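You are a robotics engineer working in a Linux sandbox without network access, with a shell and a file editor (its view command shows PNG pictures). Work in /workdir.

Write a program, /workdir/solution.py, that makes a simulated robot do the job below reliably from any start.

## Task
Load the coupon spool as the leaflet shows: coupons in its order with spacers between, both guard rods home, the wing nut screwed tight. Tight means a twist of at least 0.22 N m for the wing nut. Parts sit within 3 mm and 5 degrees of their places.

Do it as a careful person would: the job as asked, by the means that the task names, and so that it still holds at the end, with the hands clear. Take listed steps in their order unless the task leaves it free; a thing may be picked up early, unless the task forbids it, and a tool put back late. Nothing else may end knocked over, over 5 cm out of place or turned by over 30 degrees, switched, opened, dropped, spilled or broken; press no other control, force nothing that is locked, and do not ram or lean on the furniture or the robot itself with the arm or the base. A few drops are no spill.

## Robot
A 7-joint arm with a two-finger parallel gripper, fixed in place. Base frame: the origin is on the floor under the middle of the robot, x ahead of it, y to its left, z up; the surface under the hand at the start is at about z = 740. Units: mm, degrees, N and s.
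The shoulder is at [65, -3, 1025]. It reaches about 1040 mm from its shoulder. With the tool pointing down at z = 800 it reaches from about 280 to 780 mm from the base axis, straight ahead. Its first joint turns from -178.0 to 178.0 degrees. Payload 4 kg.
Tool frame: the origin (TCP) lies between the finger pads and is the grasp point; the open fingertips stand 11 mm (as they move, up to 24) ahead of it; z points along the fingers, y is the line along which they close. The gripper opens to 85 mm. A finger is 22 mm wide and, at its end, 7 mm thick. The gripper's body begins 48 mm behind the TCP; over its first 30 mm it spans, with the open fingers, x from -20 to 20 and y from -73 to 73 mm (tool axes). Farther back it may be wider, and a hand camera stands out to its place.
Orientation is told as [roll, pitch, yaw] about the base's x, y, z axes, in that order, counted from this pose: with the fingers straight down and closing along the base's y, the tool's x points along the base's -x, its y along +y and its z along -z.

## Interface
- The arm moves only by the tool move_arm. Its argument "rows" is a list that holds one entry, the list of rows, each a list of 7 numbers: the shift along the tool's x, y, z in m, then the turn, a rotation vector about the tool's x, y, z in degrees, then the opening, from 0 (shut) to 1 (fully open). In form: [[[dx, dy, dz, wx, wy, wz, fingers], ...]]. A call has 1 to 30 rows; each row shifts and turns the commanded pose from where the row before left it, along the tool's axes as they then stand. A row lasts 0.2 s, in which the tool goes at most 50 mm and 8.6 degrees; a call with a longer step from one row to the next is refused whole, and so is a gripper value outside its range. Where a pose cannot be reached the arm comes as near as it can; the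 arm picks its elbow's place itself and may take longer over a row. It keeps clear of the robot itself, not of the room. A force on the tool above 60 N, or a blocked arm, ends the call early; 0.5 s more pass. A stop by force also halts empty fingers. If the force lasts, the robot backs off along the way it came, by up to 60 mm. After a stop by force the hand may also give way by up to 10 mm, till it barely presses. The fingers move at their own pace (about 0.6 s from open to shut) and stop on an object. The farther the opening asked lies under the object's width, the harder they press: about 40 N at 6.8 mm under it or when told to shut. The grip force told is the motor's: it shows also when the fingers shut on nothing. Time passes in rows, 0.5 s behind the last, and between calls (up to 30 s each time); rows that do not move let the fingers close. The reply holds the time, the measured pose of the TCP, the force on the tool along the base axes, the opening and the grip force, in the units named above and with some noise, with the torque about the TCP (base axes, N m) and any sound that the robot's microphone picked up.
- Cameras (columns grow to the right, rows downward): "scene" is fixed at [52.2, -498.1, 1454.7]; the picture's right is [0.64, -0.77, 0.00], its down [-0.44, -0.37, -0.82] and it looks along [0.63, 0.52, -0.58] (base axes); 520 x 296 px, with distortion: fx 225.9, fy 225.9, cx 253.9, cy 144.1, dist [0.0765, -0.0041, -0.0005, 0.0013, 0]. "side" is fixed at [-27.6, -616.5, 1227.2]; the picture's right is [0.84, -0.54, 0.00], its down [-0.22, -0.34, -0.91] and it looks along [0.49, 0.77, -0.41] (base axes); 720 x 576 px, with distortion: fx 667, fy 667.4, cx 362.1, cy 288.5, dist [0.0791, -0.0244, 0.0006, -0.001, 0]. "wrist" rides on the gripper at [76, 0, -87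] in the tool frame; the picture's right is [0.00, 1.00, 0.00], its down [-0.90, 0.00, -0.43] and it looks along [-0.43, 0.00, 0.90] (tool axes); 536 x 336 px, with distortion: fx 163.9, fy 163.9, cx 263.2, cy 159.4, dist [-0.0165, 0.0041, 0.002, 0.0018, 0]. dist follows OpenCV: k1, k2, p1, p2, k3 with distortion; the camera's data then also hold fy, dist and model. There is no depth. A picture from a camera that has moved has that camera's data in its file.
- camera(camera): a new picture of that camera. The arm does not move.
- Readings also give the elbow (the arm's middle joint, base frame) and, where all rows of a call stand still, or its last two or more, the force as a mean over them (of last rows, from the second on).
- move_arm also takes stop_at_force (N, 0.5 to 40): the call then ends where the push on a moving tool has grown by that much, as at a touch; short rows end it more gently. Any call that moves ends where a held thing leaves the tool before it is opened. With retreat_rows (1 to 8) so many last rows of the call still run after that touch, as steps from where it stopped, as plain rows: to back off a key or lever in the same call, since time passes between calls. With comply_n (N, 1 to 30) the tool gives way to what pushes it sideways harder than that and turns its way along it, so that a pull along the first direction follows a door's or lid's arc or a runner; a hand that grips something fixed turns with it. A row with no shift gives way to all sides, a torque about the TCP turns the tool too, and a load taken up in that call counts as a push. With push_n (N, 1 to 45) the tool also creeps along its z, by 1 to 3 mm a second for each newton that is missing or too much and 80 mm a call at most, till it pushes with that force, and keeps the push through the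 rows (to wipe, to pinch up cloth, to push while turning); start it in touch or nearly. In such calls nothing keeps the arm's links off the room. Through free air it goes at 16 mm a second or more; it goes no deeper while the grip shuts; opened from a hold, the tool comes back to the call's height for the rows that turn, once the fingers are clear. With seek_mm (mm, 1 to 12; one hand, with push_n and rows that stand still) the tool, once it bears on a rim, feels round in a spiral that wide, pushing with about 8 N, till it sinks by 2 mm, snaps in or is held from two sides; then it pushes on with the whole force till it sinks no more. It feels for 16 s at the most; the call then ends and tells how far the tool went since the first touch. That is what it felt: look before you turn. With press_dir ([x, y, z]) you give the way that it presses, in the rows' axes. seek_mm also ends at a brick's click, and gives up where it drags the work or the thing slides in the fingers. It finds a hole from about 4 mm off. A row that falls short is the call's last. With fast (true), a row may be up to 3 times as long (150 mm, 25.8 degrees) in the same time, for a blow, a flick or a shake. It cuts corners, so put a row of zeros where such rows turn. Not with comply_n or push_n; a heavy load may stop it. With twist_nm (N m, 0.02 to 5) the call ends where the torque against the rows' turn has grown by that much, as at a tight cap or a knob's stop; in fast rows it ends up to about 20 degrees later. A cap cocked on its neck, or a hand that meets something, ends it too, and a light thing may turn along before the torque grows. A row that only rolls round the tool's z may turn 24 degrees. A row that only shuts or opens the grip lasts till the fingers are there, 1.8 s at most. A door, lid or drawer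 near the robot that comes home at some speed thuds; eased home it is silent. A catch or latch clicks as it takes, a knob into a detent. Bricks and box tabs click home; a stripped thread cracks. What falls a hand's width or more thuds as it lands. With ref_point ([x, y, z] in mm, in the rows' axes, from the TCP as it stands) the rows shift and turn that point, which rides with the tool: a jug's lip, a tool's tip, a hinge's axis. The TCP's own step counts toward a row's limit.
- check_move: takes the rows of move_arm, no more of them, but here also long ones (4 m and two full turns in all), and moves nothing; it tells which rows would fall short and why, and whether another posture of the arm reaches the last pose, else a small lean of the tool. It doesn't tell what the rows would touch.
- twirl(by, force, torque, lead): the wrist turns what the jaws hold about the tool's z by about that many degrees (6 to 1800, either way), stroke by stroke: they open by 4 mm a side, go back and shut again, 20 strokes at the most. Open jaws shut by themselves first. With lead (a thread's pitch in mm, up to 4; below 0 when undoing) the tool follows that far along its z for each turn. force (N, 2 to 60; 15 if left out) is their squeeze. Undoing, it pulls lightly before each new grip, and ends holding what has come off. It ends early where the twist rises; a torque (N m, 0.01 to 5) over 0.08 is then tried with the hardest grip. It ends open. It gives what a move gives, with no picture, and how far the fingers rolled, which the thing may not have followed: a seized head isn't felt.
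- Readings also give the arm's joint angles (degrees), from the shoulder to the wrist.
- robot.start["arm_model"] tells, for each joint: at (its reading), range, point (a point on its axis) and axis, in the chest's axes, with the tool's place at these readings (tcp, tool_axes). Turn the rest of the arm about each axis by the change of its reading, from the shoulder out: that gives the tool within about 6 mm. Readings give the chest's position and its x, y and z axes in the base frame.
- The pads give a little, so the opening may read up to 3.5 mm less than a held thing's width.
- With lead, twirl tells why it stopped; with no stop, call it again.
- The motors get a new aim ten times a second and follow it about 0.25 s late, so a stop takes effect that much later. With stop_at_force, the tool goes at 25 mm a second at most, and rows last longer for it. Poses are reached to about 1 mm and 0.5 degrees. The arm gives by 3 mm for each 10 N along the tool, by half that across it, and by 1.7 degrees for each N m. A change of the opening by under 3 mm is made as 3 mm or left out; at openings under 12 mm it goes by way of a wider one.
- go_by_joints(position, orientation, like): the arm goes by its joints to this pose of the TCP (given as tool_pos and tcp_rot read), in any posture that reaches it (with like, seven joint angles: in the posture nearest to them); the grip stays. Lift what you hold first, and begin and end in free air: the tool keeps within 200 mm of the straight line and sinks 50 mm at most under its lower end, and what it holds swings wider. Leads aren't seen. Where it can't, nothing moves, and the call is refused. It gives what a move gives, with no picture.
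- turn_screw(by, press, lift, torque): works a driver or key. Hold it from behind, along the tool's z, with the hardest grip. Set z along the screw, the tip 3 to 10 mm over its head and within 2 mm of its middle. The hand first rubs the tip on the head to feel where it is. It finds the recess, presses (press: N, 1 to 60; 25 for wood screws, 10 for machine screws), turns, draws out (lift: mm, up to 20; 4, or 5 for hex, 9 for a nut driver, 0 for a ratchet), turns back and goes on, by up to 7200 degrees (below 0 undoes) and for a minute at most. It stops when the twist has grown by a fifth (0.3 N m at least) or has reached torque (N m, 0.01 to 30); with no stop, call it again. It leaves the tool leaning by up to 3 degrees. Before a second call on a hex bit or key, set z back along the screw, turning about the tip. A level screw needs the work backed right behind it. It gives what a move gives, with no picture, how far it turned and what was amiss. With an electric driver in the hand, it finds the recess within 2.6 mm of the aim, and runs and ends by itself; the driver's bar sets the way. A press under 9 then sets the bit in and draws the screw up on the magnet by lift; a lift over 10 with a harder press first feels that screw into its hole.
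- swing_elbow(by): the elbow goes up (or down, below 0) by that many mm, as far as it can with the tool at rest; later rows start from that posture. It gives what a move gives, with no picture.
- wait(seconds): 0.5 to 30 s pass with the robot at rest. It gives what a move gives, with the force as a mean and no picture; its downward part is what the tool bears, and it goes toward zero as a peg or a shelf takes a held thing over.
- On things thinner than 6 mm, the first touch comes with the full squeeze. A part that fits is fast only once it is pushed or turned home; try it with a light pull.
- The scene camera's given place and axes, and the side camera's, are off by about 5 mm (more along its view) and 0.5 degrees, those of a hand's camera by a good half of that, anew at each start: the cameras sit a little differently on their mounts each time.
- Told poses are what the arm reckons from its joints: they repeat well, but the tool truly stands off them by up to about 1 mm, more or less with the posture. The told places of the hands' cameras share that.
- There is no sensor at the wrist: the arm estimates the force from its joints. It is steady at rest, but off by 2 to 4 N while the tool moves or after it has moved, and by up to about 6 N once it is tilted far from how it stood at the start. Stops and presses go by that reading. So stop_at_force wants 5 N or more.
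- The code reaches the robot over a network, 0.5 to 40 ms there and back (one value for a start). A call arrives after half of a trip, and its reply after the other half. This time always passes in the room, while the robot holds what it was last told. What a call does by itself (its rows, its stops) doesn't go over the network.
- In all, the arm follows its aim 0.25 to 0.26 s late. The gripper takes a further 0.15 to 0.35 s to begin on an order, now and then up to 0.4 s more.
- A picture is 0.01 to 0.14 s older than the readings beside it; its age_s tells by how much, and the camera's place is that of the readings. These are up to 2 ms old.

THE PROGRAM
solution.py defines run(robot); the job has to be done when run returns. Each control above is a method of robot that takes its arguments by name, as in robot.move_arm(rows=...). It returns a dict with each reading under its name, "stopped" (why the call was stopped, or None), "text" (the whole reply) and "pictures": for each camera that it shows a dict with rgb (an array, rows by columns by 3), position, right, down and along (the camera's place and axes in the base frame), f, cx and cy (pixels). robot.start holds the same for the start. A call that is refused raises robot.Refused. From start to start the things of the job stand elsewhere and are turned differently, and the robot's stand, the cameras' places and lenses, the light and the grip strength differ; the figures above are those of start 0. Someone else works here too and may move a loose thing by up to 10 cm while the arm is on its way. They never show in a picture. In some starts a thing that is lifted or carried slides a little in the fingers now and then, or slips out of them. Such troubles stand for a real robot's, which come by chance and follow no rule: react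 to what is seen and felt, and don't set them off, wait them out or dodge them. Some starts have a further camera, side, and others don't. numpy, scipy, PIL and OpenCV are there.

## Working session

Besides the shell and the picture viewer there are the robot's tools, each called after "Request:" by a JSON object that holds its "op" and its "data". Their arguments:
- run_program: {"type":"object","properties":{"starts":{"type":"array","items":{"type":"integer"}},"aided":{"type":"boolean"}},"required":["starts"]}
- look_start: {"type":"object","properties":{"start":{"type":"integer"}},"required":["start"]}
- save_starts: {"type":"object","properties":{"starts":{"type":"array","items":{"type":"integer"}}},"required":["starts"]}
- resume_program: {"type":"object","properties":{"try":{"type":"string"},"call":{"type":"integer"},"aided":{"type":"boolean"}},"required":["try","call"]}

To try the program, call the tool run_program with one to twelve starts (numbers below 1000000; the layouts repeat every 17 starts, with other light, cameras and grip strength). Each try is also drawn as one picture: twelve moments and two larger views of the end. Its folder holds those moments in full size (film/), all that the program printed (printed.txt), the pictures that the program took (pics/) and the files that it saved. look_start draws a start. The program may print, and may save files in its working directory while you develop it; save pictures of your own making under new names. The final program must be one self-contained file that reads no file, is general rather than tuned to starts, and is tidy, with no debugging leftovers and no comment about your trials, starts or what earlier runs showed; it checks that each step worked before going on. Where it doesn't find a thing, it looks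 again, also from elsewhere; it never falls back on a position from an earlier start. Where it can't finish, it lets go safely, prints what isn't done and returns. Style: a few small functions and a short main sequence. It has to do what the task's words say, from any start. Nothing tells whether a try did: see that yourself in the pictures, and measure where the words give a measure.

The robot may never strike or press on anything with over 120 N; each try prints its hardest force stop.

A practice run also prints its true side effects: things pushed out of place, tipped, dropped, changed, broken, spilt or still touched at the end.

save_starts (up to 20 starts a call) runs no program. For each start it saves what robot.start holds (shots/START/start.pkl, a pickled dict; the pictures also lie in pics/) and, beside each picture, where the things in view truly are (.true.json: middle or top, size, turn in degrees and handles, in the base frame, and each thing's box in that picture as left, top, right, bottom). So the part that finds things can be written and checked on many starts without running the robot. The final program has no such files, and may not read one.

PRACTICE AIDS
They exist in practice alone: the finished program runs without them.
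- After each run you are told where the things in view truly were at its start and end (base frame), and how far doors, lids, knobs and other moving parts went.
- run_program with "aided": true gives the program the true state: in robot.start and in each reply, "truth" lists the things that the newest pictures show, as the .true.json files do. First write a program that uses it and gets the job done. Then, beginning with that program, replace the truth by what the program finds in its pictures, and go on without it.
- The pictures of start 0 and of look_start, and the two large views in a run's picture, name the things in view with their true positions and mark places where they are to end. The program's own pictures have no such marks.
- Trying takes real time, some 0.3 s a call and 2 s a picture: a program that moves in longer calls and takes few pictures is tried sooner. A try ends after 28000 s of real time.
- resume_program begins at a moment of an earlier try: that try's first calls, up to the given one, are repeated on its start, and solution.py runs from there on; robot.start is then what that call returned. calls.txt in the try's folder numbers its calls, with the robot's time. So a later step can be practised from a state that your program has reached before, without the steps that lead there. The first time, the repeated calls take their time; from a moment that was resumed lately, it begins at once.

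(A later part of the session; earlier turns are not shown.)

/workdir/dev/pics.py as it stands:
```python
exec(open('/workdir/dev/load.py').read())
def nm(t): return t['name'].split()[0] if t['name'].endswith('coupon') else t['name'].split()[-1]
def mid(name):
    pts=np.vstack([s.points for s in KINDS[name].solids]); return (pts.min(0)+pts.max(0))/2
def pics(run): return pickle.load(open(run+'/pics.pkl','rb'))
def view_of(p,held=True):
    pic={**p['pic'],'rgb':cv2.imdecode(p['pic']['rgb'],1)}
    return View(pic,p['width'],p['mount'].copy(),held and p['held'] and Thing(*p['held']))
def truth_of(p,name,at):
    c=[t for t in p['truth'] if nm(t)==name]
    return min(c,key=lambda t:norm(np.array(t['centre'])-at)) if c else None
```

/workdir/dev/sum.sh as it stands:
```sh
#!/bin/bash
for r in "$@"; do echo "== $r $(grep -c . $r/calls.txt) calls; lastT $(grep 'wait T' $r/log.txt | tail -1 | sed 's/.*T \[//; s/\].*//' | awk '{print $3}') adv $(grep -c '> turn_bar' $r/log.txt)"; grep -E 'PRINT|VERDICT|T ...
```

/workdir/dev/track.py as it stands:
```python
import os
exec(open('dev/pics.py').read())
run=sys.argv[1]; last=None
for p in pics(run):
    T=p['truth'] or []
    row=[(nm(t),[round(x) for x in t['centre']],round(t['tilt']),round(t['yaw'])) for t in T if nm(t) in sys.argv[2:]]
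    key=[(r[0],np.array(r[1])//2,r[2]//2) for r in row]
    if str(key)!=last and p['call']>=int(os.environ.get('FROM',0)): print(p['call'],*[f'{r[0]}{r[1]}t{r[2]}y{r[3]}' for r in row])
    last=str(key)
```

Request:
{"op": "run_program", "data": {"starts": [136,137,138,139,140,141,144,145,150,151], "aided": true}}

```text
start 136: the program ran to its end; ended at 1083 s after 714 calls; force stops 0; side effects: none; picture: runs/045_start136/film.png
truly, at the start (base frame, mm): spool base middle [475.0, 111.0, 817.0], turned -95.0 degrees; copper disc coupon middle [442.0, 294.0, 764.0], turned 98.0 degrees; spool spacer middle [302.0, 62.0, 747.0], turned 104.0 degrees; scaled disc coupon middle [554.0, 397.0, 764.0], turned 98.0 degrees; spool spacer middle [364.0, 30.0, 747.0], turned 80.0 degrees; brass disc coupon middle [388.0, 373.0, 764.0], turned 98.0 degrees; spool spacer middle [283.0, -127.0, 747.0], turned 113.0 degrees; coated disc coupon middle [525.0, 305.0, 764.0], turned 98.0 degrees; spool spacer middle [288.0, -57.0, 747.0], turned 94.0 degrees; aluminium disc coupon middle [471.0, 385.0, 764.0], turned 98.0 degrees; spool spacer middle [424.0, -128.0, 747.0], turned -120.0 degrees; top bar middle [572.0, 23.0, 745.0], turned -94.0 degrees; guard rod middle [499.0, -121.0, 818.0], turned 80.0 degrees; guard rod middle [489.0, -180.0, 818.0], turned 80.0 degrees; wing nut middle [425.0, -26.0, 752.0], turned -6.0 degrees; rod holder middle [493.0, -149.0, 760.0], turned -100.0 degrees
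truly, at the end (base frame, mm): spool base middle [475.0, 111.0, 817.0], turned -99.0 degrees; copper disc coupon middle [475.0, 111.0, 773.0], turned 68.0 degrees; spool spacer middle [475.0, 112.0, 801.0], turned 94.0 degrees; scaled disc coupon middle [475.0, 110.0, 792.0], turned 58.0 degrees; spool spacer middle [474.0, 111.0, 783.0], turned 89.0 degrees; brass disc coupon middle [475.0, 112.0, 811.0], turned 58.0 degrees; spool spacer middle [475.0, 111.0, 858.0], turned 146.0 degrees; coated disc coupon middle [475.0, 112.0, 830.0], turned 64.0 degrees; spool spacer middle [475.0, 111.0, 839.0], turned 112.0 degrees; aluminium disc coupon middle [475.0, 112.0, 849.0], turned 55.0 degrees; spool spacer middle [474.0, 111.0, 820.0], turned 44.0 degrees; top bar middle [475.0, 111.0, 870.0], turned -100.0 degrees; guard rod middle [465.0, 52.0, 819.0], turned 94.0 degrees; guard rod middle [485.0, 170.0, 819.0], turned 93.0 degrees; wing nut middle [475.0, 111.0, 887.0], turned -38.0 degrees; coupon peg board middle [477.0, 342.0, 754.0], turned -82.0 degrees
Trouble with the rod: the part slipped out of the fingers
Trouble with the nut: staged
The spool is loaded and its nut is tight.

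start 137: the program ran to its end; ended at 1067 s after 718 calls; force stops 0; side effects: none; picture: runs/045_start137/film.png
truly, at the start (base frame, mm): spool base middle [468.0, 369.0, 817.0], turned 54.0 degrees; copper disc coupon middle [305.0, 532.0, 764.0], turned 104.0 degrees; spool spacer middle [487.0, 127.0, 747.0], turned 100.0 degrees; scaled disc coupon middle [406.0, 647.0, 764.0], turned 104.0 degrees; spool spacer middle [614.0, 225.0, 747.0], turned 105.0 degrees; brass disc coupon middle [243.0, 605.0, 764.0], turned 104.0 degrees; spool spacer middle [701.0, 122.0, 747.0], turned 148.0 degrees; coated disc coupon middle [387.0, 553.0, 764.0], turned 104.0 degrees; spool spacer middle [649.0, 277.0, 747.0], turned 143.0 degrees; aluminium disc coupon middle [325.0, 626.0, 764.0], turned 104.0 degrees; spool spacer middle [560.0, 279.0, 747.0], turned 159.0 degrees; top bar middle [381.0, 254.0, 745.0], turned 135.0 degrees; guard rod middle [754.0, 272.0, 818.0], turned 108.0 degrees; guard rod middle [772.0, 215.0, 818.0], turned 108.0 degrees; wing nut middle [576.0, 357.0, 752.0], turned 26.0 degrees; coupon peg board middle [335.0, 585.0, 754.0], turned -76.0 degrees
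truly, at the end (base frame, mm): spool base middle [467.0, 369.0, 817.0], turned 47.0 degrees; copper disc coupon middle [467.0, 370.0, 773.0], turned 74.0 degrees; spool spacer middle [467.0, 369.0, 839.0], turned 118.0 degrees; scaled disc coupon middle [467.0, 369.0, 792.0], turned 69.0 degrees; spool spacer middle [467.0, 369.0, 820.0], turned 120.0 degrees; brass disc coupon middle [466.0, 369.0, 811.0], turned 58.0 degrees; spool spacer middle [467.0, 369.0, 858.0], turned -132.0 degrees; coated disc coupon middle [467.0, 369.0, 830.0], turned 75.0 degrees; spool spacer middle [466.0, 369.0, 801.0], turned 148.0 degrees; aluminium disc coupon middle [467.0, 369.0, 849.0], turned 74.0 degrees; spool spacer middle [467.0, 369.0, 783.0], turned 148.0 degrees; top bar middle [467.0, 370.0, 870.0], turned -133.0 degrees; guard rod middle [426.0, 325.0, 819.0], turned 123.0 degrees; guard rod middle [507.0, 413.0, 819.0], turned 136.0 degrees; wing nut middle [467.0, 369.0, 887.0], turned -14.0 degrees; leaflet middle [754.0, 590.0, 873.0], turned -46.0 degrees
Trouble with the spacer: the part slipped out of the fingers
Trouble with the nut: staged
The spool is loaded and its nut is tight.

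start 138: the program ran to its end; ended at 959 s after 651 calls; force stops 0; side effects: none; picture: runs/045_start138/film.png
truly, at the start (base frame, mm): spool base middle [634.0, 19.0, 817.0], turned 166.0 degrees; copper disc coupon middle [565.0, 293.0, 764.0], turned 82.0 degrees; spool spacer middle [445.0, -60.0, 747.0], turned -13.0 degrees; scaled disc coupon middle [701.0, 362.0, 764.0], turned 82.0 degrees; spool spacer middle [493.0, -71.0, 747.0], turned 102.0 degrees; brass disc coupon middle [534.0, 384.0, 764.0], turned 82.0 degrees; spool spacer middle [590.0, -254.0, 747.0], turned 104.0 degrees; coated disc coupon middle [648.0, 282.0, 764.0], turned 82.0 degrees; spool spacer middle [536.0, -113.0, 747.0], turned 85.0 degrees; aluminium disc coupon middle [617.0, 373.0, 764.0], turned 82.0 degrees; spool spacer middle [606.0, -168.0, 747.0], turned 115.0 degrees; top bar middle [444.0, 79.0, 745.0], turned 99.0 degrees; guard rod middle [710.0, -198.0, 818.0], turned 90.0 degrees; guard rod middle [710.0, -258.0, 818.0], turned 90.0 degrees; wing nut middle [646.0, -107.0, 752.0], turned 7.0 degrees; rod holder middle [708.0, -227.0, 760.0], turned -90.0 degrees
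truly, at the end (base frame, mm): spool base middle [634.0, 18.0, 817.0], turned 159.0 degrees; copper disc coupon middle [634.0, 18.0, 773.0], turned 50.0 degrees; spool spacer middle [634.0, 18.0, 839.0], turned -9.0 degrees; scaled disc coupon middle [634.0, 18.0, 792.0], turned 56.0 degrees; spool spacer middle [633.0, 18.0, 801.0], turned 112.0 degrees; brass disc coupon middle [634.0, 19.0, 811.0], turned 25.0 degrees; spool spacer middle [634.0, 18.0, 858.0], turned 125.0 degrees; coated disc coupon middle [634.0, 18.0, 830.0], turned 45.0 degrees; spool spacer middle [634.0, 18.0, 783.0], turned 79.0 degrees; aluminium disc coupon middle [633.0, 19.0, 849.0], turned 45.0 degrees; spool spacer middle [633.0, 18.0, 820.0], turned 152.0 degrees; top bar middle [634.0, 18.0, 870.0], turned -22.0 degrees; guard rod middle [690.0, -4.0, 819.0], turned 97.0 degrees; guard rod middle [579.0, 40.0, 819.0], turned 96.0 degrees; wing nut middle [634.0, 18.0, 887.0], turned -52.0 degrees; leaflet middle [896.0, 74.0, 873.0], turned -89.0 degrees
Trouble with the nut: staged
The spool is loaded and its nut is tight.

start 139: the program ran to its end; ended at 998 s after 679 calls; force stops 0; side effects: none; picture: runs/045_start139/film.png
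truly, at the start (base frame, mm): spool base middle [406.0, 428.0, 817.0], turned -136.0 degrees; copper disc coupon middle [149.0, 476.0, 764.0], turned 150.0 degrees; spool spacer middle [313.0, 133.0, 747.0], turned -68.0 degrees; scaled disc coupon middle [137.0, 628.0, 764.0], turned 150.0 degrees; spool spacer middle [397.0, 264.0, 747.0], turned 147.0 degrees; brass disc coupon middle [53.0, 483.0, 764.0], turned 150.0 degrees; spool spacer middle [518.0, 192.0, 747.0], turned -50.0 degrees; coated disc coupon middle [191.0, 549.0, 764.0], turned 150.0 degrees; spool spacer middle [444.0, 241.0, 747.0], turned 119.0 degrees; aluminium disc coupon middle [95.0, 555.0, 764.0], turned 150.0 degrees; spool spacer middle [406.0, 133.0, 747.0], turned -157.0 degrees; top bar middle [277.0, 301.0, 745.0], turned 93.0 degrees; guard rod middle [597.0, 279.0, 818.0], turned 163.0 degrees; guard rod middle [654.0, 262.0, 818.0], turned 163.0 degrees; wing nut middle [492.0, 361.0, 752.0], turned 25.0 degrees; rod holder middle [624.0, 269.0, 760.0], turned -17.0 degrees
truly, at the end (base frame, mm): spool base middle [406.0, 428.0, 817.0], turned -136.0 degrees; copper disc coupon middle [406.0, 429.0, 773.0], turned 119.0 degrees; spool spacer middle [406.0, 429.0, 858.0], turned -56.0 degrees; scaled disc coupon middle [407.0, 428.0, 792.0], turned 116.0 degrees; spool spacer middle [406.0, 429.0, 783.0], turned 173.0 degrees; brass disc coupon middle [407.0, 428.0, 811.0], turned 103.0 degrees; spool spacer middle [407.0, 428.0, 820.0], turned -19.0 degrees; coated disc coupon middle [406.0, 428.0, 830.0], turned 115.0 degrees; spool spacer middle [407.0, 428.0, 801.0], turned 134.0 degrees; aluminium disc coupon middle [406.0, 429.0, 849.0], turned 102.0 degrees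; spool spacer middle [406.0, 429.0, 839.0], turned -129.0 degrees; top bar middle [407.0, 428.0, 870.0], turned 43.0 degrees; guard rod middle [451.0, 470.0, 819.0], turned -173.0 degrees; guard rod middle [363.0, 388.0, 819.0], turned -164.0 degrees; wing nut middle [406.0, 428.0, 887.0], turned -92.0 degrees; leaflet middle [536.0, 638.0, 873.0], turned -39.0 degrees
Trouble with the nut: staged
The spool is loaded and its nut is tight.

start 140: the program ran to its end; ended at 970 s after 675 calls; force stops 0; side effects: none; picture: runs/045_start140/film.png
truly, at the start (base frame, mm): spool base middle [561.0, 392.0, 817.0], turned -123.0 degrees; copper disc coupon middle [288.0, 478.0, 764.0], turned 120.0 degrees; spool spacer middle [438.0, 220.0, 747.0], turned -108.0 degrees; scaled disc coupon middle [353.0, 617.0, 764.0], turned 120.0 degrees; spool spacer middle [493.0, 144.0, 747.0], turned 111.0 degrees; brass disc coupon middle [208.0, 531.0, 764.0], turned 120.0 degrees; spool spacer middle [553.0, 111.0, 747.0], turned 102.0 degrees; coated disc coupon middle [360.0, 521.0, 764.0], turned 120.0 degrees; spool spacer middle [546.0, 166.0, 747.0], turned 141.0 degrees; aluminium disc coupon middle [281.0, 574.0, 764.0], turned 120.0 degrees; spool spacer middle [574.0, 222.0, 747.0], turned 155.0 degrees; top bar middle [410.0, 417.0, 745.0], turned 41.0 degrees; guard rod middle [695.0, 209.0, 818.0], turned 116.0 degrees; guard rod middle [721.0, 155.0, 818.0], turned 116.0 degrees; wing nut middle [668.0, 348.0, 752.0], turned 9.0 degrees; coupon peg board middle [302.0, 537.0, 754.0], turned -60.0 degrees
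truly, at the end (base frame, mm): spool base middle [560.0, 392.0, 817.0], turned -131.0 degrees; copper disc coupon middle [560.0, 392.0, 773.0], turned 91.0 degrees; spool spacer middle [561.0, 392.0, 801.0], turned -118.0 degrees; scaled disc coupon middle [560.0, 392.0, 792.0], turned 92.0 degrees; spool spacer middle [561.0, 392.0, 839.0], turned 127.0 degrees; brass disc coupon middle [560.0, 392.0, 811.0], turned 78.0 degrees; spool spacer middle [560.0, 392.0, 858.0], turned 120.0 degrees; coated disc coupon middle [561.0, 392.0, 830.0], turned 92.0 degrees; spool spacer middle [560.0, 392.0, 820.0], turned 126.0 degrees; aluminium disc coupon middle [560.0, 392.0, 849.0], turned 78.0 degrees; spool spacer middle [560.0, 391.0, 783.0], turned 154.0 degrees; top bar middle [561.0, 391.0, 870.0], turned 48.0 degrees; guard rod middle [521.0, 347.0, 819.0], turned 124.0 degrees; guard rod middle [601.0, 436.0, 819.0], turned 133.0 degrees; wing nut middle [560.0, 392.0, 887.0], turned -12.0 degrees; leaflet middle [693.0, 653.0, 873.0], turned -45.0 degrees
Trouble with the nut: staged
The spool is loaded and its nut is tight.

start 141: the program ran to its end; ended at 1087 s after 728 calls; force stops 0; side effects: none; picture: runs/045_start141/film.png
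truly, at the start (base frame, mm): spool base middle [502.0, 430.0, 817.0], turned -55.0 degrees; copper disc coupon middle [228.0, 476.0, 764.0], turned 141.0 degrees; spool spacer middle [451.0, 272.0, 747.0], turned 122.0 degrees; scaled disc coupon middle [241.0, 628.0, 764.0], turned 141.0 degrees; spool spacer middle [659.0, 198.0, 747.0], turned -173.0 degrees; brass disc coupon middle [135.0, 498.0, 764.0], turned 141.0 degrees; spool spacer middle [533.0, 138.0, 747.0], turned 124.0 degrees; coated disc coupon middle [281.0, 542.0, 764.0], turned 141.0 degrees; spool spacer middle [483.0, 317.0, 747.0], turned 98.0 degrees; aluminium disc coupon middle [188.0, 563.0, 764.0], turned 141.0 degrees; spool spacer middle [508.0, 241.0, 747.0], turned 147.0 degrees; top bar middle [307.0, 319.0, 745.0], turned 121.0 degrees; guard rod middle [655.0, 390.0, 818.0], turned 154.0 degrees; guard rod middle [709.0, 365.0, 818.0], turned 154.0 degrees; wing nut middle [568.0, 268.0, 752.0], turned 30.0 degrees; coupon peg board middle [221.0, 536.0, 754.0], turned -39.0 degrees
truly, at the end (base frame, mm): spool base middle [501.0, 430.0, 817.0], turned -56.0 degrees; copper disc coupon middle [501.0, 431.0, 773.0], turned 110.0 degrees; spool spacer middle [501.0, 430.0, 801.0], turned 133.0 degrees; scaled disc coupon middle [501.0, 429.0, 792.0], turned 107.0 degrees; spool spacer middle [501.0, 430.0, 839.0], turned -142.0 degrees; brass disc coupon middle [501.0, 430.0, 811.0], turned 107.0 degrees; spool spacer middle [501.0, 430.0, 858.0], turned 154.0 degrees; coated disc coupon middle [501.0, 430.0, 830.0], turned 106.0 degrees; spool spacer middle [502.0, 430.0, 783.0], turned 111.0 degrees; aluminium disc coupon middle [501.0, 430.0, 849.0], turned 80.0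 degrees; spool spacer middle [501.0, 430.0, 820.0], turned 166.0 degrees; top bar middle [501.0, 430.0, 870.0], turned 122.0 degrees; guard rod middle [533.0, 379.0, 819.0], turned 157.0 degrees; guard rod middle [469.0, 481.0, 819.0], turned 171.0 degrees; wing nut middle [501.0, 430.0, 887.0], turned 91.0 degrees; leaflet middle [731.0, 602.0, 873.0], turned -41.0 degrees
Trouble with the aluminium: the aluminium is not where it was
Trouble with the nut: staged
The spool is loaded and its nut is tight.

start 144: the program ran to its end; ended at 1227 s after 801 calls; force stops 0; side effects: none; picture: runs/045_start144/film.png
truly, at the start (base frame, mm): spool base middle [443.0, 397.0, 817.0], turned 164.0 degrees; copper disc coupon middle [248.0, 487.0, 764.0], turned 113.0 degrees; spool spacer middle [368.0, 177.0, 747.0], turned 134.0 degrees; scaled disc coupon middle [331.0, 615.0, 764.0], turned 113.0 degrees; spool spacer middle [419.0, 217.0, 747.0], turned 109.0 degrees; brass disc coupon middle [176.0, 550.0, 764.0], turned 113.0 degrees; spool spacer middle [545.0, 81.0, 747.0], turned 162.0 degrees; coated disc coupon middle [325.0, 519.0, 764.0], turned 113.0 degrees; spool spacer middle [428.0, 159.0, 747.0], turned 108.0 degrees; aluminium disc coupon middle [254.0, 582.0, 764.0], turned 113.0 degrees; spool spacer middle [499.0, 100.0, 747.0], turned 52.0 degrees; top bar middle [294.0, 265.0, 745.0], turned -61.0 degrees; guard rod middle [661.0, 310.0, 818.0], turned 145.0 degrees; guard rod middle [710.0, 276.0, 818.0], turned 145.0 degrees; wing nut middle [564.0, 320.0, 749.0], turned -24.0 degrees; coupon peg board middle [270.0, 543.0, 754.0], turned -67.0 degrees
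truly, at the end (base frame, mm): spool base middle [443.0, 397.0, 817.0], turned 159.0 degrees; copper disc coupon middle [443.0, 397.0, 773.0], turned 58.0 degrees; spool spacer middle [442.0, 397.0, 801.0], turned -173.0 degrees; scaled disc coupon middle [443.0, 397.0, 792.0], turned 97.0 degrees; spool spacer middle [443.0, 397.0, 783.0], turned 121.0 degrees; brass disc coupon middle [443.0, 397.0, 811.0], turned 70.0 degrees; spool spacer middle [443.0, 397.0, 858.0], turned -175.0 degrees; coated disc coupon middle [443.0, 397.0, 830.0], turned 90.0 degrees; spool spacer middle [444.0, 397.0, 820.0], turned 114.0 degrees; aluminium disc coupon middle [443.0, 397.0, 849.0], turned 71.0 degrees; spool spacer middle [443.0, 397.0, 839.0], turned 72.0 degrees; top bar middle [443.0, 397.0, 870.0], turned 158.0 degrees; guard rod middle [499.0, 375.0, 819.0], turned 160.0 degrees; guard rod middle [387.0, 419.0, 819.0], turned 157.0 degrees; wing nut middle [443.0, 397.0, 887.0], turned -94.0 degrees; coupon peg board middle [270.0, 543.0, 754.0], turned -67.0 degrees
Trouble with the nut: staged
Trouble with the nut: the part slipped out of the fingers
Trouble with the nut: the part slipped out of the fingers
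The spool is loaded and its nut is tight.

start 145: the program ran to its end; ended at 1547 s after 979 calls; force stops 0; side effects: none; picture: runs/045_start145/film.png
truly, at the start (base frame, mm): spool base middle [539.0, 416.0, 817.0], turned -127.0 degrees; copper disc coupon middle [278.0, 452.0, 764.0], turned 127.0 degrees; spool spacer middle [447.0, 219.0, 747.0], turned 144.0 degrees; scaled disc coupon middle [326.0, 596.0, 764.0], turned 127.0 degrees; spool spacer middle [427.0, 165.0, 747.0], turned 148.0 degrees; brass disc coupon middle [192.0, 495.0, 764.0], turned 127.0 degrees; spool spacer middle [629.0, 67.0, 747.0], turned 147.0 degrees; coated disc coupon middle [345.0, 503.0, 764.0], turned 127.0 degrees; spool spacer middle [593.0, 212.0, 747.0], turned 80.0 degrees; aluminium disc coupon middle [259.0, 546.0, 764.0], turned 127.0 degrees; spool spacer middle [522.0, 83.0, 747.0], turned -3.0 degrees; top bar middle [350.0, 285.0, 745.0], turned 111.0 degrees; guard rod middle [699.0, 245.0, 818.0], turned 128.0 degrees; guard rod middle [735.0, 198.0, 818.0], turned 128.0 degrees; wing nut middle [658.0, 373.0, 749.0], turned 174.0 degrees; rod holder middle [715.0, 222.0, 760.0], turned -52.0 degrees
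truly, at the end (base frame, mm): spool base middle [541.0, 415.0, 817.0], turned -135.0 degrees; copper disc coupon middle [540.0, 416.0, 773.0], turned 91.0 degrees; spool spacer middle [540.0, 415.0, 801.0], turned 147.0 degrees; scaled disc coupon middle [541.0, 416.0, 792.0], turned 92.0 degrees; spool spacer middle [541.0, 415.0, 820.0], turned 150.0 degrees; brass disc coupon middle [541.0, 416.0, 811.0], turned 81.0 degrees; spool spacer middle [541.0, 416.0, 858.0], turned 176.0 degrees; coated disc coupon middle [541.0, 415.0, 830.0], turned 93.0 degrees; spool spacer middle [541.0, 416.0, 783.0], turned 49.0 degrees; aluminium disc coupon middle [540.0, 415.0, 849.0], turned 81.0 degrees; spool spacer middle [541.0, 415.0, 839.0], turned 10.0 degrees; top bar middle [541.0, 416.0, 870.0], turned 44.0 degrees; guard rod middle [498.0, 374.0, 819.0], turned 132.0 degrees; guard rod middle [584.0, 457.0, 819.0], turned 134.0 degrees; wing nut middle [541.0, 415.0, 887.0], turned 72.0 degrees; leaflet middle [819.0, 503.0, 873.0], turned -48.0 degrees
Trouble with the nut: staged
Trouble with the nut: the nut was not gripped squarely
Trouble with the nut: the nut was not gripped squarely
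Trouble with the nut: the nut was not gripped squarely
Trouble with the nut: the nut was not gripped squarely
Trouble with the nut: the nut was not gripped squarely
Trouble with the nut: the nut was not gripped squarely
The spool is loaded and its nut is tight.

start 150: the program ran to its end; ended at 988 s after 683 calls; force stops 0; side effects: none; picture: runs/045_start150/film.png
truly, at the start (base frame, mm): spool base middle [420.0, 415.0, 817.0], turned 119.0 degrees; copper disc coupon middle [259.0, 515.0, 764.0], turned 143.0 degrees; spool spacer middle [379.0, 243.0, 747.0], turned 103.0 degrees; scaled disc coupon middle [267.0, 668.0, 764.0], turned 143.0 degrees; spool spacer middle [378.0, 175.0, 747.0], turned -54.0 degrees; brass disc coupon middle [165.0, 534.0, 764.0], turned 143.0 degrees; spool spacer middle [602.0, 103.0, 747.0], turned 126.0 degrees; coated disc coupon middle [310.0, 582.0, 764.0], turned 143.0 degrees; spool spacer middle [419.0, 191.0, 747.0], turned -133.0 degrees; aluminium disc coupon middle [216.0, 601.0, 764.0], turned 143.0 degrees; spool spacer middle [623.0, 175.0, 747.0], turned 150.0 degrees; top bar middle [154.0, 378.0, 745.0], turned 141.0 degrees; guard rod middle [684.0, 319.0, 818.0], turned 115.0 degrees; guard rod middle [710.0, 264.0, 818.0], turned 115.0 degrees; wing nut middle [560.0, 230.0, 749.0], turned -173.0 degrees
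truly, at the end (base frame, mm): spool base middle [418.0, 415.0, 817.0], turned 112.0 degrees; copper disc coupon middle [418.0, 415.0, 773.0], turned 95.0 degrees; spool spacer middle [419.0, 414.0, 783.0], turned 106.0 degrees; scaled disc coupon middle [419.0, 414.0, 792.0], turned 99.0 degrees; spool spacer middle [419.0, 414.0, 820.0], turned -57.0 degrees; brass disc coupon middle [419.0, 415.0, 811.0], turned 87.0 degrees; spool spacer middle [418.0, 415.0, 858.0], turned 148.0 degrees; coated disc coupon middle [418.0, 415.0, 830.0], turned 118.0 degrees; spool spacer middle [418.0, 414.0, 801.0], turned -124.0 degrees; aluminium disc coupon middle [418.0, 415.0, 849.0], turned 101.0 degrees; spool spacer middle [418.0, 415.0, 839.0], turned 169.0 degrees; top bar middle [419.0, 415.0, 870.0], turned 111.0 degrees; guard rod middle [441.0, 359.0, 819.0], turned 127.0 degrees; guard rod middle [396.0, 471.0, 819.0], turned 141.0 degrees; wing nut middle [418.0, 415.0, 887.0], turned 80.0 degrees; coupon peg board middle [250.0, 575.0, 754.0], turned -37.0 degrees
Trouble with the nut: staged
The spool is loaded and its nut is tight.

start 151: the program ran to its end; ended at 1205 s after 793 calls; force stops 0; side effects: none; picture: runs/045_start151/film.png
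truly, at the start (base frame, mm): spool base middle [471.0, 432.0, 817.0], turned 23.0 degrees; copper disc coupon middle [247.0, 532.0, 764.0], turned 114.0 degrees; spool spacer middle [394.0, 155.0, 747.0], turned 103.0 degrees; scaled disc coupon middle [327.0, 662.0, 764.0], turned 114.0 degrees; spool spacer middle [488.0, 122.0, 747.0], turned 141.0 degrees; brass disc coupon middle [174.0, 593.0, 764.0], turned 114.0 degrees; spool spacer middle [566.0, 210.0, 747.0], turned 89.0 degrees; coated disc coupon middle [324.0, 566.0, 764.0], turned 114.0 degrees; spool spacer middle [465.0, 212.0, 747.0], turned 153.0 degrees; aluminium disc coupon middle [250.0, 627.0, 764.0], turned 114.0 degrees; spool spacer middle [580.0, 132.0, 747.0], turned 159.0 degrees; top bar middle [328.0, 295.0, 745.0], turned -87.0 degrees; guard rod middle [702.0, 280.0, 818.0], turned 96.0 degrees; guard rod middle [708.0, 221.0, 818.0], turned 96.0 degrees; wing nut middle [496.0, 270.0, 749.0], turned -137.0 degrees; rod holder middle [704.0, 251.0, 760.0], turned -84.0 degrees
truly, at the end (base frame, mm): spool base middle [470.0, 432.0, 817.0], turned 18.0 degrees; copper disc coupon middle [470.0, 432.0, 773.0], turned 81.0 degrees; spool spacer middle [470.0, 432.0, 820.0], turned 121.0 degrees; scaled disc coupon middle [470.0, 433.0, 792.0], turned 100.0 degrees; spool spacer middle [470.0, 432.0, 839.0], turned 171.0 degrees; brass disc coupon middle [470.0, 433.0, 811.0], turned 82.0 degrees; spool spacer middle [470.0, 432.0, 802.0], turned 107.0 degrees; coated disc coupon middle [470.0, 433.0, 830.0], turned 101.0 degrees; spool spacer middle [470.0, 432.0, 783.0], turned 163.0 degrees; aluminium disc coupon middle [470.0, 432.0, 849.0], turned 84.0 degrees; spool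 spacer middle [470.0, 432.0, 858.0], turned -171.0 degrees; top bar middle [471.0, 433.0, 870.0], turned -163.0 degrees; guard rod middle [528.0, 451.0, 819.0], turned 104.0 degrees; guard rod middle [413.0, 415.0, 819.0], turned 122.0 degrees; wing nut middle [470.0, 432.0, 887.0], turned -105.0 degrees; coupon peg board middle [268.0, 588.0, 754.0], turned -66.0 degrees
Trouble with the nut: staged
Trouble with the nut: the nut was not gripped squarely
Trouble with the nut: the part slipped out of the fingers
The spool is loaded and its nut is tight.
```

```bash
cd /workdir && dev/sum.sh runs/045_*; for r in runs/045_*; do awk '/> check_rods/{f=1} f' $r/log.txt | grep -E 'q rod|< confirm' | cut -c1-120 | tr '\n' '|'; echo; done
```

```text
== runs/045_start136 714 calls; lastT 0.64 adv 2
[267] PRINT Trouble with the rod: the part slipped out of the fingers
[333] PRINT DROP nut at [424. -29. 888.] from base [ -51. -139.]
[333] PRINT Trouble with the nut: staged
[712] PRINT The spool is loaded and its nut is tight.
[714] VERDICT cop773 spa783 sca792 spa801 bra811 spa820 coa830 spa839 alu849 spa858 bar870y-1 nut887 rod819/0.7 rod819/0.7 base [475.0, 111.0, 817.0] -99.0
== runs/045_start137 718 calls; lastT 0.9 adv 2
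[209]   TEXT ['heard: thud']
[209] PRINT Trouble with the spacer: the part slipped out of the fingers
[331] PRINT DROP nut at [575. 358. 887.] from base [108. -11.]
[331] PRINT Trouble with the nut: staged
[716] PRINT The spool is loaded and its nut is tight.
[718] VERDICT cop773 spa783 sca792 spa801 bra811 spa820 coa830 spa839 alu849 spa858t180 bar870y0 nut887 rod819/0.1 rod819/0.9 base [467.0, 369.0, 817.0] 47.0
== runs/045_start138 651 calls; lastT 0.65 adv 1
[287]   TEXT ['heard: thud']
[288] PRINT DROP nut at [630. -71. 952.] from base [ -4. -90.]
[288] PRINT Trouble with the nut: staged
[649] PRINT The spool is loaded and its nut is tight.
[651] VERDICT cop773 spa783 sca792 spa801 bra811 spa820 coa830 spa839 alu849 spa858 bar870y-1 nut887 rod819/0.5 rod819/1.1 base [634.0, 18.0, 817.0] 159.0
== runs/045_start139 679 calls; lastT 0.62 adv 1
[286]   TEXT ['heard: thud']
[287] PRINT DROP nut at [491. 360. 882.] from base [ 85. -67.]
[287] PRINT Trouble with the nut: staged
[677] PRINT The spool is loaded and its nut is tight.
[679] VERDICT cop773 spa783 sca792 spa801 bra811 spa820 coa830 spa839 alu849 spa858 bar870y-1 nut887 rod819/1.9 rod819/1.7 base [406.0, 428.0, 817.0] -136.0
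== runs/045_start140 675 calls; lastT 1.09 adv 2
[285] PRINT DROP nut at [657. 342. 882.] from base [ 97. -50.]
[285] PRINT Trouble with the nut: staged
[673] PRINT The spool is loaded and its nut is tight.
[675] VERDICT cop773 spa783 sca792 spa801 bra811 spa820 coa830 spa839 alu849 spa858 bar870y-1 nut887 rod819/0.5 rod819/2.1 base [560.0, 392.0, 817.0] -131.0
== runs/045_start141 728 calls; lastT 0.76 adv 1
[186] PRINT Trouble with the aluminium: the aluminium is not where it was
[327]   TEXT ['heard: thud']
[328] PRINT DROP nut at [547. 339. 952.] from base [ 45. -91.]
[328] PRINT Trouble with the nut: staged
[726] PRINT The spool is loaded and its nut is tight.
[728] VERDICT cop773 spa783 sca792 spa801 bra811 spa820 coa830 spa839 alu849 spa858 bar870y-2 nut887 rod819/2.0 rod819/2.0 base [501.0, 430.0, 817.0] -56.0
== runs/045_start144 801 calls; lastT 0.71 adv 2
[290] PRINT DROP nut at [559. 310. 881.] from base [115. -86.]
[290] PRINT Trouble with the nut: staged
[335]   TEXT ['heard: thud']
[335] PRINT Trouble with the nut: the part slipped out of the fingers
[386] PRINT Trouble with the nut: the part slipped out of the fingers
[799] PRINT The spool is loaded and its nut is tight.
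[801] VERDICT cop773 spa783 sca792 spa801 bra811 spa820 coa830 spa839 alu849 spa858 bar870y-1 nut887 rod819/0.5 rod819/0.5 base [443.0, 397.0, 817.0] 159.0
== runs/045_start145 979 calls; lastT 0.85 adv 2
[286]   TEXT ['heard: thud']
[287] PRINT DROP nut at [638. 365. 913.] from base [ 99. -50.]
[287] PRINT Trouble with the nut: staged
[328] PRINT Trouble with the nut: the nut was not gripped squarely
[369] PRINT Trouble with the nut: the nut was not gripped squarely
[410] PRINT Trouble with the nut: the nut was not gripped squarely
[453] PRINT Trouble with the nut: the nut was not gripped squarely
[496] PRINT Trouble with the nut: the nut was not gripped squarely
[542] PRINT Trouble with the nut: the nut was not gripped squarely
[977] PRINT The spool is loaded and its nut is tight.
[979] VERDICT cop773 spa783 sca792 spa801 bra811 spa820 coa830 spa839 alu849 spa858 bar870y-1 nut887 rod819/1.5 rod819/0.7 base [541.0, 415.0, 817.0] -135.0
== runs/045_start150 683 calls; lastT 0.86 adv 1
[289] PRINT DROP nut at [559. 242. 880.] from base [ 139. -173.]
[289] PRINT Trouble with the nut: staged
[681] PRINT The spool is loaded and its nut is tight.
[683] VERDICT cop773 spa783 sca792 spa801 bra811 spa820 coa830 spa839 alu849 spa858 bar870y-1 nut887 rod819/0.6 rod819/0.6 base [418.0, 415.0, 817.0] 112.0
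== runs/045_start151 793 calls; lastT 0.81 adv 1
[303]   TEXT ['heard: thud']
[304] PRINT DROP nut at [522. 277. 953.] from base [  51. -155.]
[304] PRINT Trouble with the nut: staged
[348] PRINT Trouble with the nut: the nut was not gripped squarely
[398] PRINT Trouble with the nut: the part slipped out of the fingers
[791] PRINT The spool is loaded and its nut is tight.
[793] VERDICT cop773 spa783 sca792 spa802 bra811 spa820 coa830 spa839 alu849 spa858 bar870y-1 nut887 rod819/1.0 rod819/1.5 base [470.0, 432.0, 817.0] 18.0
[710]   q rod 0.84 at [465.5   50.54 875.47] tilt 0.5 yaw -99.1 err [ 0.26 -1.07 -0.53] true tilt 0 yaw 94.0 |[710] < confirm True|[712]   q rod 0.71 at [485.46 169.22 875.48] tilt 0.5 yaw -99.1 err [-0.08 -0.84 -0.52] true tilt 0 yaw 93.0 |[712] < confirm True|
[714]   q rod 0.94 at [425.64 324.79 875.48] tilt 1.2 yaw -133.4 err [-1.12 -1.11 -0.5 ] true tilt 0 yaw 123.0 |[714] < confirm True|[716]   q rod 0.98 at [506.58 412.76 875.47] tilt 0.5 yaw -132.5 err [-0.77 -0.51 -0.53] true tilt 0 yaw 136.0 |[716] < confirm True|
[647]   q rod 0.88 at [689.57  -3.25 875.48] tilt 0.8 yaw -20.9 err [-0.56  1.5  -0.52] true tilt 0 yaw 97.0 |[647] < confirm True|[649]   q rod 0.82 at [578.45  41.12 875.5 ] tilt 0.5 yaw -20.8 err [-0.88  0.69 -0.5 ] true tilt 0 yaw 96.0 |[649] < confirm True|
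[675]   q rod 0.94 at [450.42 468.59 875.48] tilt 0.5 yaw 45.1 err [-1.02 -1.56 -0.52] true tilt 0 yaw -173.0 |[675] < confirm True|[677]   q rod 0.83 at [362.4  386.57 875.5 ] tilt 0.3 yaw 43.2 err [-0.78 -1.63 -0.5 ] true tilt 0 yaw -164.0 |[677] < confirm True|
[671]   q rod 0.98 at [520.84 346.33 875.48] tilt 0.4 yaw -131.2 err [-0.5  -0.56 -0.52] true tilt 0 yaw 124.0 |[671] < confirm True|[673]   q rod 0.84 at [600.11 435.58 875.47] tilt 0.9 yaw -129.3 err [-1.78 -0.21 -0.52] true tilt 0 yaw 133.0 |[673] < confirm True|
[724]   q rod 0.97 at [533.15 378.78 875.46] tilt 0.5 yaw -57.9 err [ 0.27  0.24 -0.53] true tilt 0 yaw 157.0 |[724] < confirm True|[726]   q rod 0.96 at [468.92 481.09 875.48] tilt 0.9 yaw -58.3 err [-0.8  -0.52 -0.52] true tilt 0 yaw 171.0 |[726] < confirm True|
[797]   q rod 0.93 at [498.49 374.34 875.46] tilt 0.3 yaw -22.2 err [-0.79 -0.77 -0.54] true tilt 0 yaw 160.0 |[797] < confirm True|[799]   q rod 0.88 at [387.24 417.78 875.48] tilt 0.5 yaw -21.6 err [ 0.17 -1.69 -0.52] true tilt 0 yaw 157.0 |[799] < confirm True|
[975]   q rod 0.98 at [497.82 373.32 875.47] tilt 0.5 yaw -135.8 err [-0.56 -1.04 -0.53] true tilt 0 yaw 132.0 |[975] < confirm True|[977]   q rod 0.72 at [583.56 457.15 875.45] tilt 0.7 yaw -134.3 err [-1.13  0.11 -0.55] true tilt 0 yaw 134.0 |[977] < confirm True|
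[679]   q rod 0.97 at [440.7  359.68 875.47] tilt 0.5 yaw -66.5 err [-0.79  0.71 -0.53] true tilt 0 yaw 127.0 |[679] < confirm True|[681]   q rod 0.91 at [395.47 471.13 875.47] tilt 0.9 yaw -67.9 err [-1.21 -0.44 -0.52] true tilt 0 yaw 141.0 |[681] < confirm True|
[789]   q rod 0.90 at [527.72 450.73 875.46] tilt 0.5 yaw 19.4 err [-0.8  -0.42 -0.53] true tilt 0 yaw 104.0 |[789] < confirm True|[791]   q rod 0.86 at [413.5  413.97 875.48] tilt 0.5 yaw 19.0 err [ 0.41 -1.51 -0.52] true tilt 0 yaw 122.0 |[791] < confirm True|
```

```bash
cd /workdir && awk '/> fit_part nut/{f=1} /> tighten/{f=0} f' runs/045_start145/log.txt | grep -E '^\[[0-9]+\] (< plan|> rearr|PRINT|found nut|VERDICT)|q nut .*L?|mv 1 ' | grep -v 883 | cut -c1-170 | head -90; FROM=280 python3 dev/track.py runs/045_start145 nut | head -20
```

```text
[277] < plan_grip (44, array([ 0. ,  0. , 17.5]), 180, 0, 16, 0)
[279]   q nut 0.90 at [657.25 361.19 749.  ] tilt 90.7 yaw 174.9 err [ 0.24 -0.55 -0.14] true tilt 90 yaw 174.0 
[281]   q nut 0.82 at [657.5  361.39 749.  ] tilt 88.8 yaw 175.5 err [ 0.4  -0.35  0.23] true tilt 90 yaw 174.0 
[284]     mv 1  [658.9, 378.9, 762.9] [-0.1, 0.0, -94.6] F [0.2, 0.0, 1.1] T 0.08 w 43.9 19.0 j [31, 74, -4, 30, 4, 77, 52] t 463.2 
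[285] > rearrange
[287] PRINT DROP nut at [638. 365. 913.] from base [ 99. -50.]
[287] PRINT Trouble with the nut: staged
[315] found nut[636, 326, 753]L 
[320] < plan_grip (44, array([ 0. ,  0. , 17.5]), 180, -24, 16, 0)
[322]   q nut 0.84 at [635.55 325.28 753.41] tilt 118.2 yaw 37.3 err [-0.54  0.27  0.06] true tilt 119 yaw -144.0 
[324]   q nut 0.71 at [635.58 325.55 753.41] tilt 118.9 yaw 38.5 err [-0.59  0.55 -0.05] true tilt 119 yaw -144.0 
[327]     mv 1  [649.2, 307.8, 766.4] [0.1, -24.1, 128.4] F [-0.9, -1.0, 2.6] T 0.04 w 36.0 1.2 j [18, 73, 2, 36, -24, 82, -63] t 546.2 
[328]     mv 1  [649.0, 307.7, 765.2] [0.1, -24.2, 128.4] F [-0.3, -1.1, 0.7] T 0.11 w 60.1 0.0 j [18, 73, 2, 36, -24, 82, -63] t 547.3 
[328] PRINT Trouble with the nut: the nut was not gripped squarely
[356] found nut[632, 325, 753]L 
[361] < plan_grip (44, array([ 0. ,  0. , 17.5]), 180, -24, 16, 0)
[363]   q nut 0.87 at [632.85 325.25 753.41] tilt 118.5 yaw 33.1 err [-0.7  -0.06  0.02] true tilt 119 yaw -147.0 
[365]   q nut 0.73 at [632.85 325.53 753.41] tilt 119.4 yaw 34.3 err [-0.79  0.27 -0.14] true tilt 119 yaw -147.0 
[368]     mv 1  [645.4, 307.1, 766.3] [-0.1, -24.1, 124.4] F [1.6, -0.8, 2.4] T 0.42 w 36.0 0.6 j [22, 70, 14, 42, -37, 79, -60] t 625.0 
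[369]     mv 1  [645.1, 307.3, 765.0] [-0.1, -24.1, 124.4] F [1.5, -1.6, 0.0] T 0.39 w 60.1 0.1 j [22, 70, 14, 43, -37, 79, -60] t 626.3 
[369] PRINT Trouble with the nut: the nut was not gripped squarely
[398] found nut[630, 326, 753]L 
[402] < plan_grip (44, array([ 0. ,  0. , 17.5]), 180, -24, 16, 0)
[404]   q nut 0.83 at [630.09 325.69 753.41] tilt 118.6 yaw 31.2 err [0.04 0.09 0.01] true tilt 119 yaw -150.0 
[406]   q nut 0.71 at [630.33 326.   753.41] tilt 119.5 yaw 31.7 err [ 0.16  0.44 -0.16] true tilt 119 yaw -150.0 
[409]     mv 1  [641.8, 306.5, 766.4] [0.0, -24.1, 121.9] F [1.0, -0.6, 1.9] T 0.21 w 36.4 0.1 j [20, 68, 10, 46, -33, 76, -63] t 705.8 
[410]     mv 1  [641.7, 306.6, 765.1] [0.0, -24.1, 121.9] F [0.1, -1.0, 0.2] T 0.17 w 60.5 0.0 j [20, 69, 10, 46, -33, 76, -63] t 707.1 
[410] PRINT Trouble with the nut: the nut was not gripped squarely
[440] found nut[628, 325, 753]L 
[445] < plan_grip (44, array([ 0. ,  0. , 17.5]), 180, -24, 16, 0)
[447]   q nut 0.88 at [628.32 325.06 753.41] tilt 116.3 yaw 25.0 err [-0.45 -0.15  0.41] true tilt 119 yaw -156.0 
[449]   q nut 0.69 at [628.06 325.19 753.41] tilt 116.2 yaw 26.5 err [-0.59  0.03  0.43] true tilt 119 yaw -156.0 
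[449]   q nut 0.67 at [627.41 325.28 753.41] tilt 118.5 yaw 27.3 err [-1.11  0.42  0.02] true tilt 119 yaw -156.0 
[452]     mv 1  [638.2, 305.4, 766.2] [0.0, -24.1, 116.4] F [0.8, -0.5, 2.3] T 0.26 w 36.4 0.5 j [18, 66, 5, 52, -30, 70, -68] t 788.6 
[453]     mv 1  [638.1, 305.5, 765.0] [0.0, -24.1, 116.4] F [-1.5, -0.8, -0.4] T 0.14 w 60.5 0.1 j [18, 66, 5, 52, -30, 70, -68] t 789.8 
[453] PRINT Trouble with the nut: the nut was not gripped squarely
[482] found nut[626, 326, 753]L 
[487] < plan_grip (44, array([ 0. ,  0. , 17.5]), 180, -24, 16, 0)
[490]   q nut 0.86 at [625.9  325.69 753.41] tilt 118.5 yaw 22.3 err [-0.5  -0.56  0.01] true tilt 119 yaw -159.0 
[492]   q nut 0.70 at [625.87 325.94 753.41] tilt 118.8 yaw 23.9 err [-0.54 -0.29 -0.04] true tilt 119 yaw -159.0 
[492]   q nut 0.71 at [626.45 326.06 753.41] tilt 119.0 yaw 20.6 err [-0.38 -0.3  -0.07] true tilt 119 yaw -159.0 
[495]     mv 1  [634.6, 305.2, 766.3] [0.1, -23.8, 113.8] F [1.7, -1.1, 1.0] T 0.12 w 36.4 0.0 j [22, 65, 13, 55, -38, 69, -65] t 872.6 
[496]     mv 1  [633.9, 305.6, 765.7] [-0.1, -24.1, 113.9] F [1.3, -0.2, -0.7] T 0.2 w 60.5 0.1 j [22, 65, 13, 56, -39, 69, -65] t 873.8 
[496] PRINT Trouble with the nut: the nut was not gripped squarely
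[525] found nut[624, 326, 753]L 
[529] < plan_grip (44, array([ 0. ,  0. , 17.5]), 180, -40, 16, 0)
[532]   q nut 0.75 at [623.09 326.24 753.41] tilt 119.2 yaw 19.2 err [-0.7   0.91 -0.1 ] true tilt 119 yaw -164.0 
[534]   q nut 0.65 at [622.81 326.55 753.41] tilt 121.5 yaw 19.9 err [-1.15  1.41 -0.5 ] true tilt 119 yaw -164.0 
[534]   q nut 0.64 at [622.91 326.6  753.41] tilt 121.6 yaw 19.3 err [-1.14  1.43 -0.51] true tilt 119 yaw -164.0 
[534] < plan_grip (44, array([ 0. ,  0. , 17.5]), 180, -32, 16, 0)
[536]   q nut 0.87 at [623.51 325.74 753.41] tilt 118.2 yaw 18.7 err [-0.49  0.25  0.07] true tilt 119 yaw -164.0 
[538]   q nut 0.70 at [623.86 325.98 753.41] tilt 118.2 yaw 17.9 err [-0.43  0.39  0.07] true tilt 119 yaw -164.0 
[538]   q nut 0.69 at [623.6  325.96 753.41] tilt 118.3 yaw 17.9 err [-0.56  0.41  0.06] true tilt 119 yaw -164.0 
[541]     mv 1  [631.3, 302.5, 765.9] [-0.1, -32.1, 107.9] F [0.3, -0.3, -1.3] T 0.15 w 36.4 0.4 j [16, 64, 7, 60, -43, 66, -63] t 962.1 
[542]     mv 1  [631.0, 302.4, 765.6] [-0.1, -32.1, 107.8] F [-0.2, -0.2, -2.1] T 0.14 w 60.5 0.0 j [16, 64, 7, 60, -43, 66, -63] t 963.2 
[542] PRINT Trouble with the nut: the nut was not gripped squarely
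[573] found nut[622, 327, 753]L 
[578] < plan_grip (44, array([ 0. ,  0. , 17.5]), 180, -40, 16, 0)
[581]   q nut 0.85 at [621.13 326.63 753.41] tilt 119.2 yaw 14.8 err [-0.27  0.11 -0.11] true tilt 119 yaw -168.0 
[583]   q nut 0.70 at [621.32 326.87 753.41] tilt 119.7 yaw 14.7 err [-0.27  0.36 -0.18] true tilt 119 yaw -168.0 
[583]   q nut 0.70 at [621.27 326.8  753.41] tilt 119.3 yaw 15.3 err [-0.24  0.27 -0.13] true tilt 119 yaw -168.0 
[586]     mv 1  [628.4, 301.6, 765.3] [-0.3, -39.9, 105.0] F [0.4, -0.9, -0.3] T 0.22 w 43.6 18.7 j [11, 65, 3, 64, -48, 65, -58] t 1050.2 
[587] > rearrange
[590]     mv 1  [500.1, 659.5, 768.5] [0.1, 60.1, -179.7] F [-1.5, -1.4, -2.8] T 0.16 w 56.8 0.0 j [87, 84, 40, 43, 26, 51, -100] t 1062.8 
[591] < plan_grip (18, array([0., 0., 6.]), 270, 24, 16, 0)
[593]   q nut 0.88 at [514.81 659.88 740.  ] tilt 0.0 yaw 91.4 err [-0.19 -0.12 -0.7 ] true tilt 0 yaw -88.0 
[595]   q nut 0.79 at [514.82 659.78 740.  ] tilt 0.0 yaw 92.4 err [-0.18 -0.22 -0.7 ] true tilt 0 yaw -88.0 
[598]     mv 1  [514.7, 651.5, 769.6] [-0.1, 23.8, -87.7] F [1.2, -0.4, -1.5] T 0.33 w 17.6 17.1 j [46, 73, -12, 36, -6, 55, 48] t 1078.2 
[601]   q nut 0.77 at [500.78 480.42 924.21] tilt 1.6 yaw 37.4 err [ 0.09 -0.61 -1.5 ] true tilt 1 yaw -143.0 HELD
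[601]   q nut 0.83 at [501.6  480.78 923.7 ] tilt 3.5 yaw 37.2 err [ 0.13 -0.71 -2.02] true tilt 1 yaw -143.0 HELD
[607]     mv 1  [532.5, 410.7, 913.4] [0.7, 25.0, -142.0] F [0.9, -1.6, 0.0] T 0.24 w 30.0 0.1 j [46, 34, 7, 90, -4, 31, -1] t 1090.7 
289 nut[642, 317, 748]t119y-144
330 nut[639, 317, 748]t119y-147
371 nut[635, 317, 748]t119y-150
412 nut[633, 316, 748]t119y-156
456 nut[630, 317, 748]t119y-159
498 nut[627, 316, 748]t119y-164
545 nut[624, 317, 748]t119y-168
593 nut[515, 660, 752]t0y-88
601 nut[501, 481, 937]t1y-143
604 nut[539, 416, 915]t1y-143
610 nut[539, 416, 895]t0y-143
661 nut[539, 416, 893]t0y129
735 nut[539, 416, 891]t0y132
788 nut[539, 416, 889]t0y0
915 nut[539, 416, 887]t0y-149
975 nut[541, 415, 887]t0y72
```

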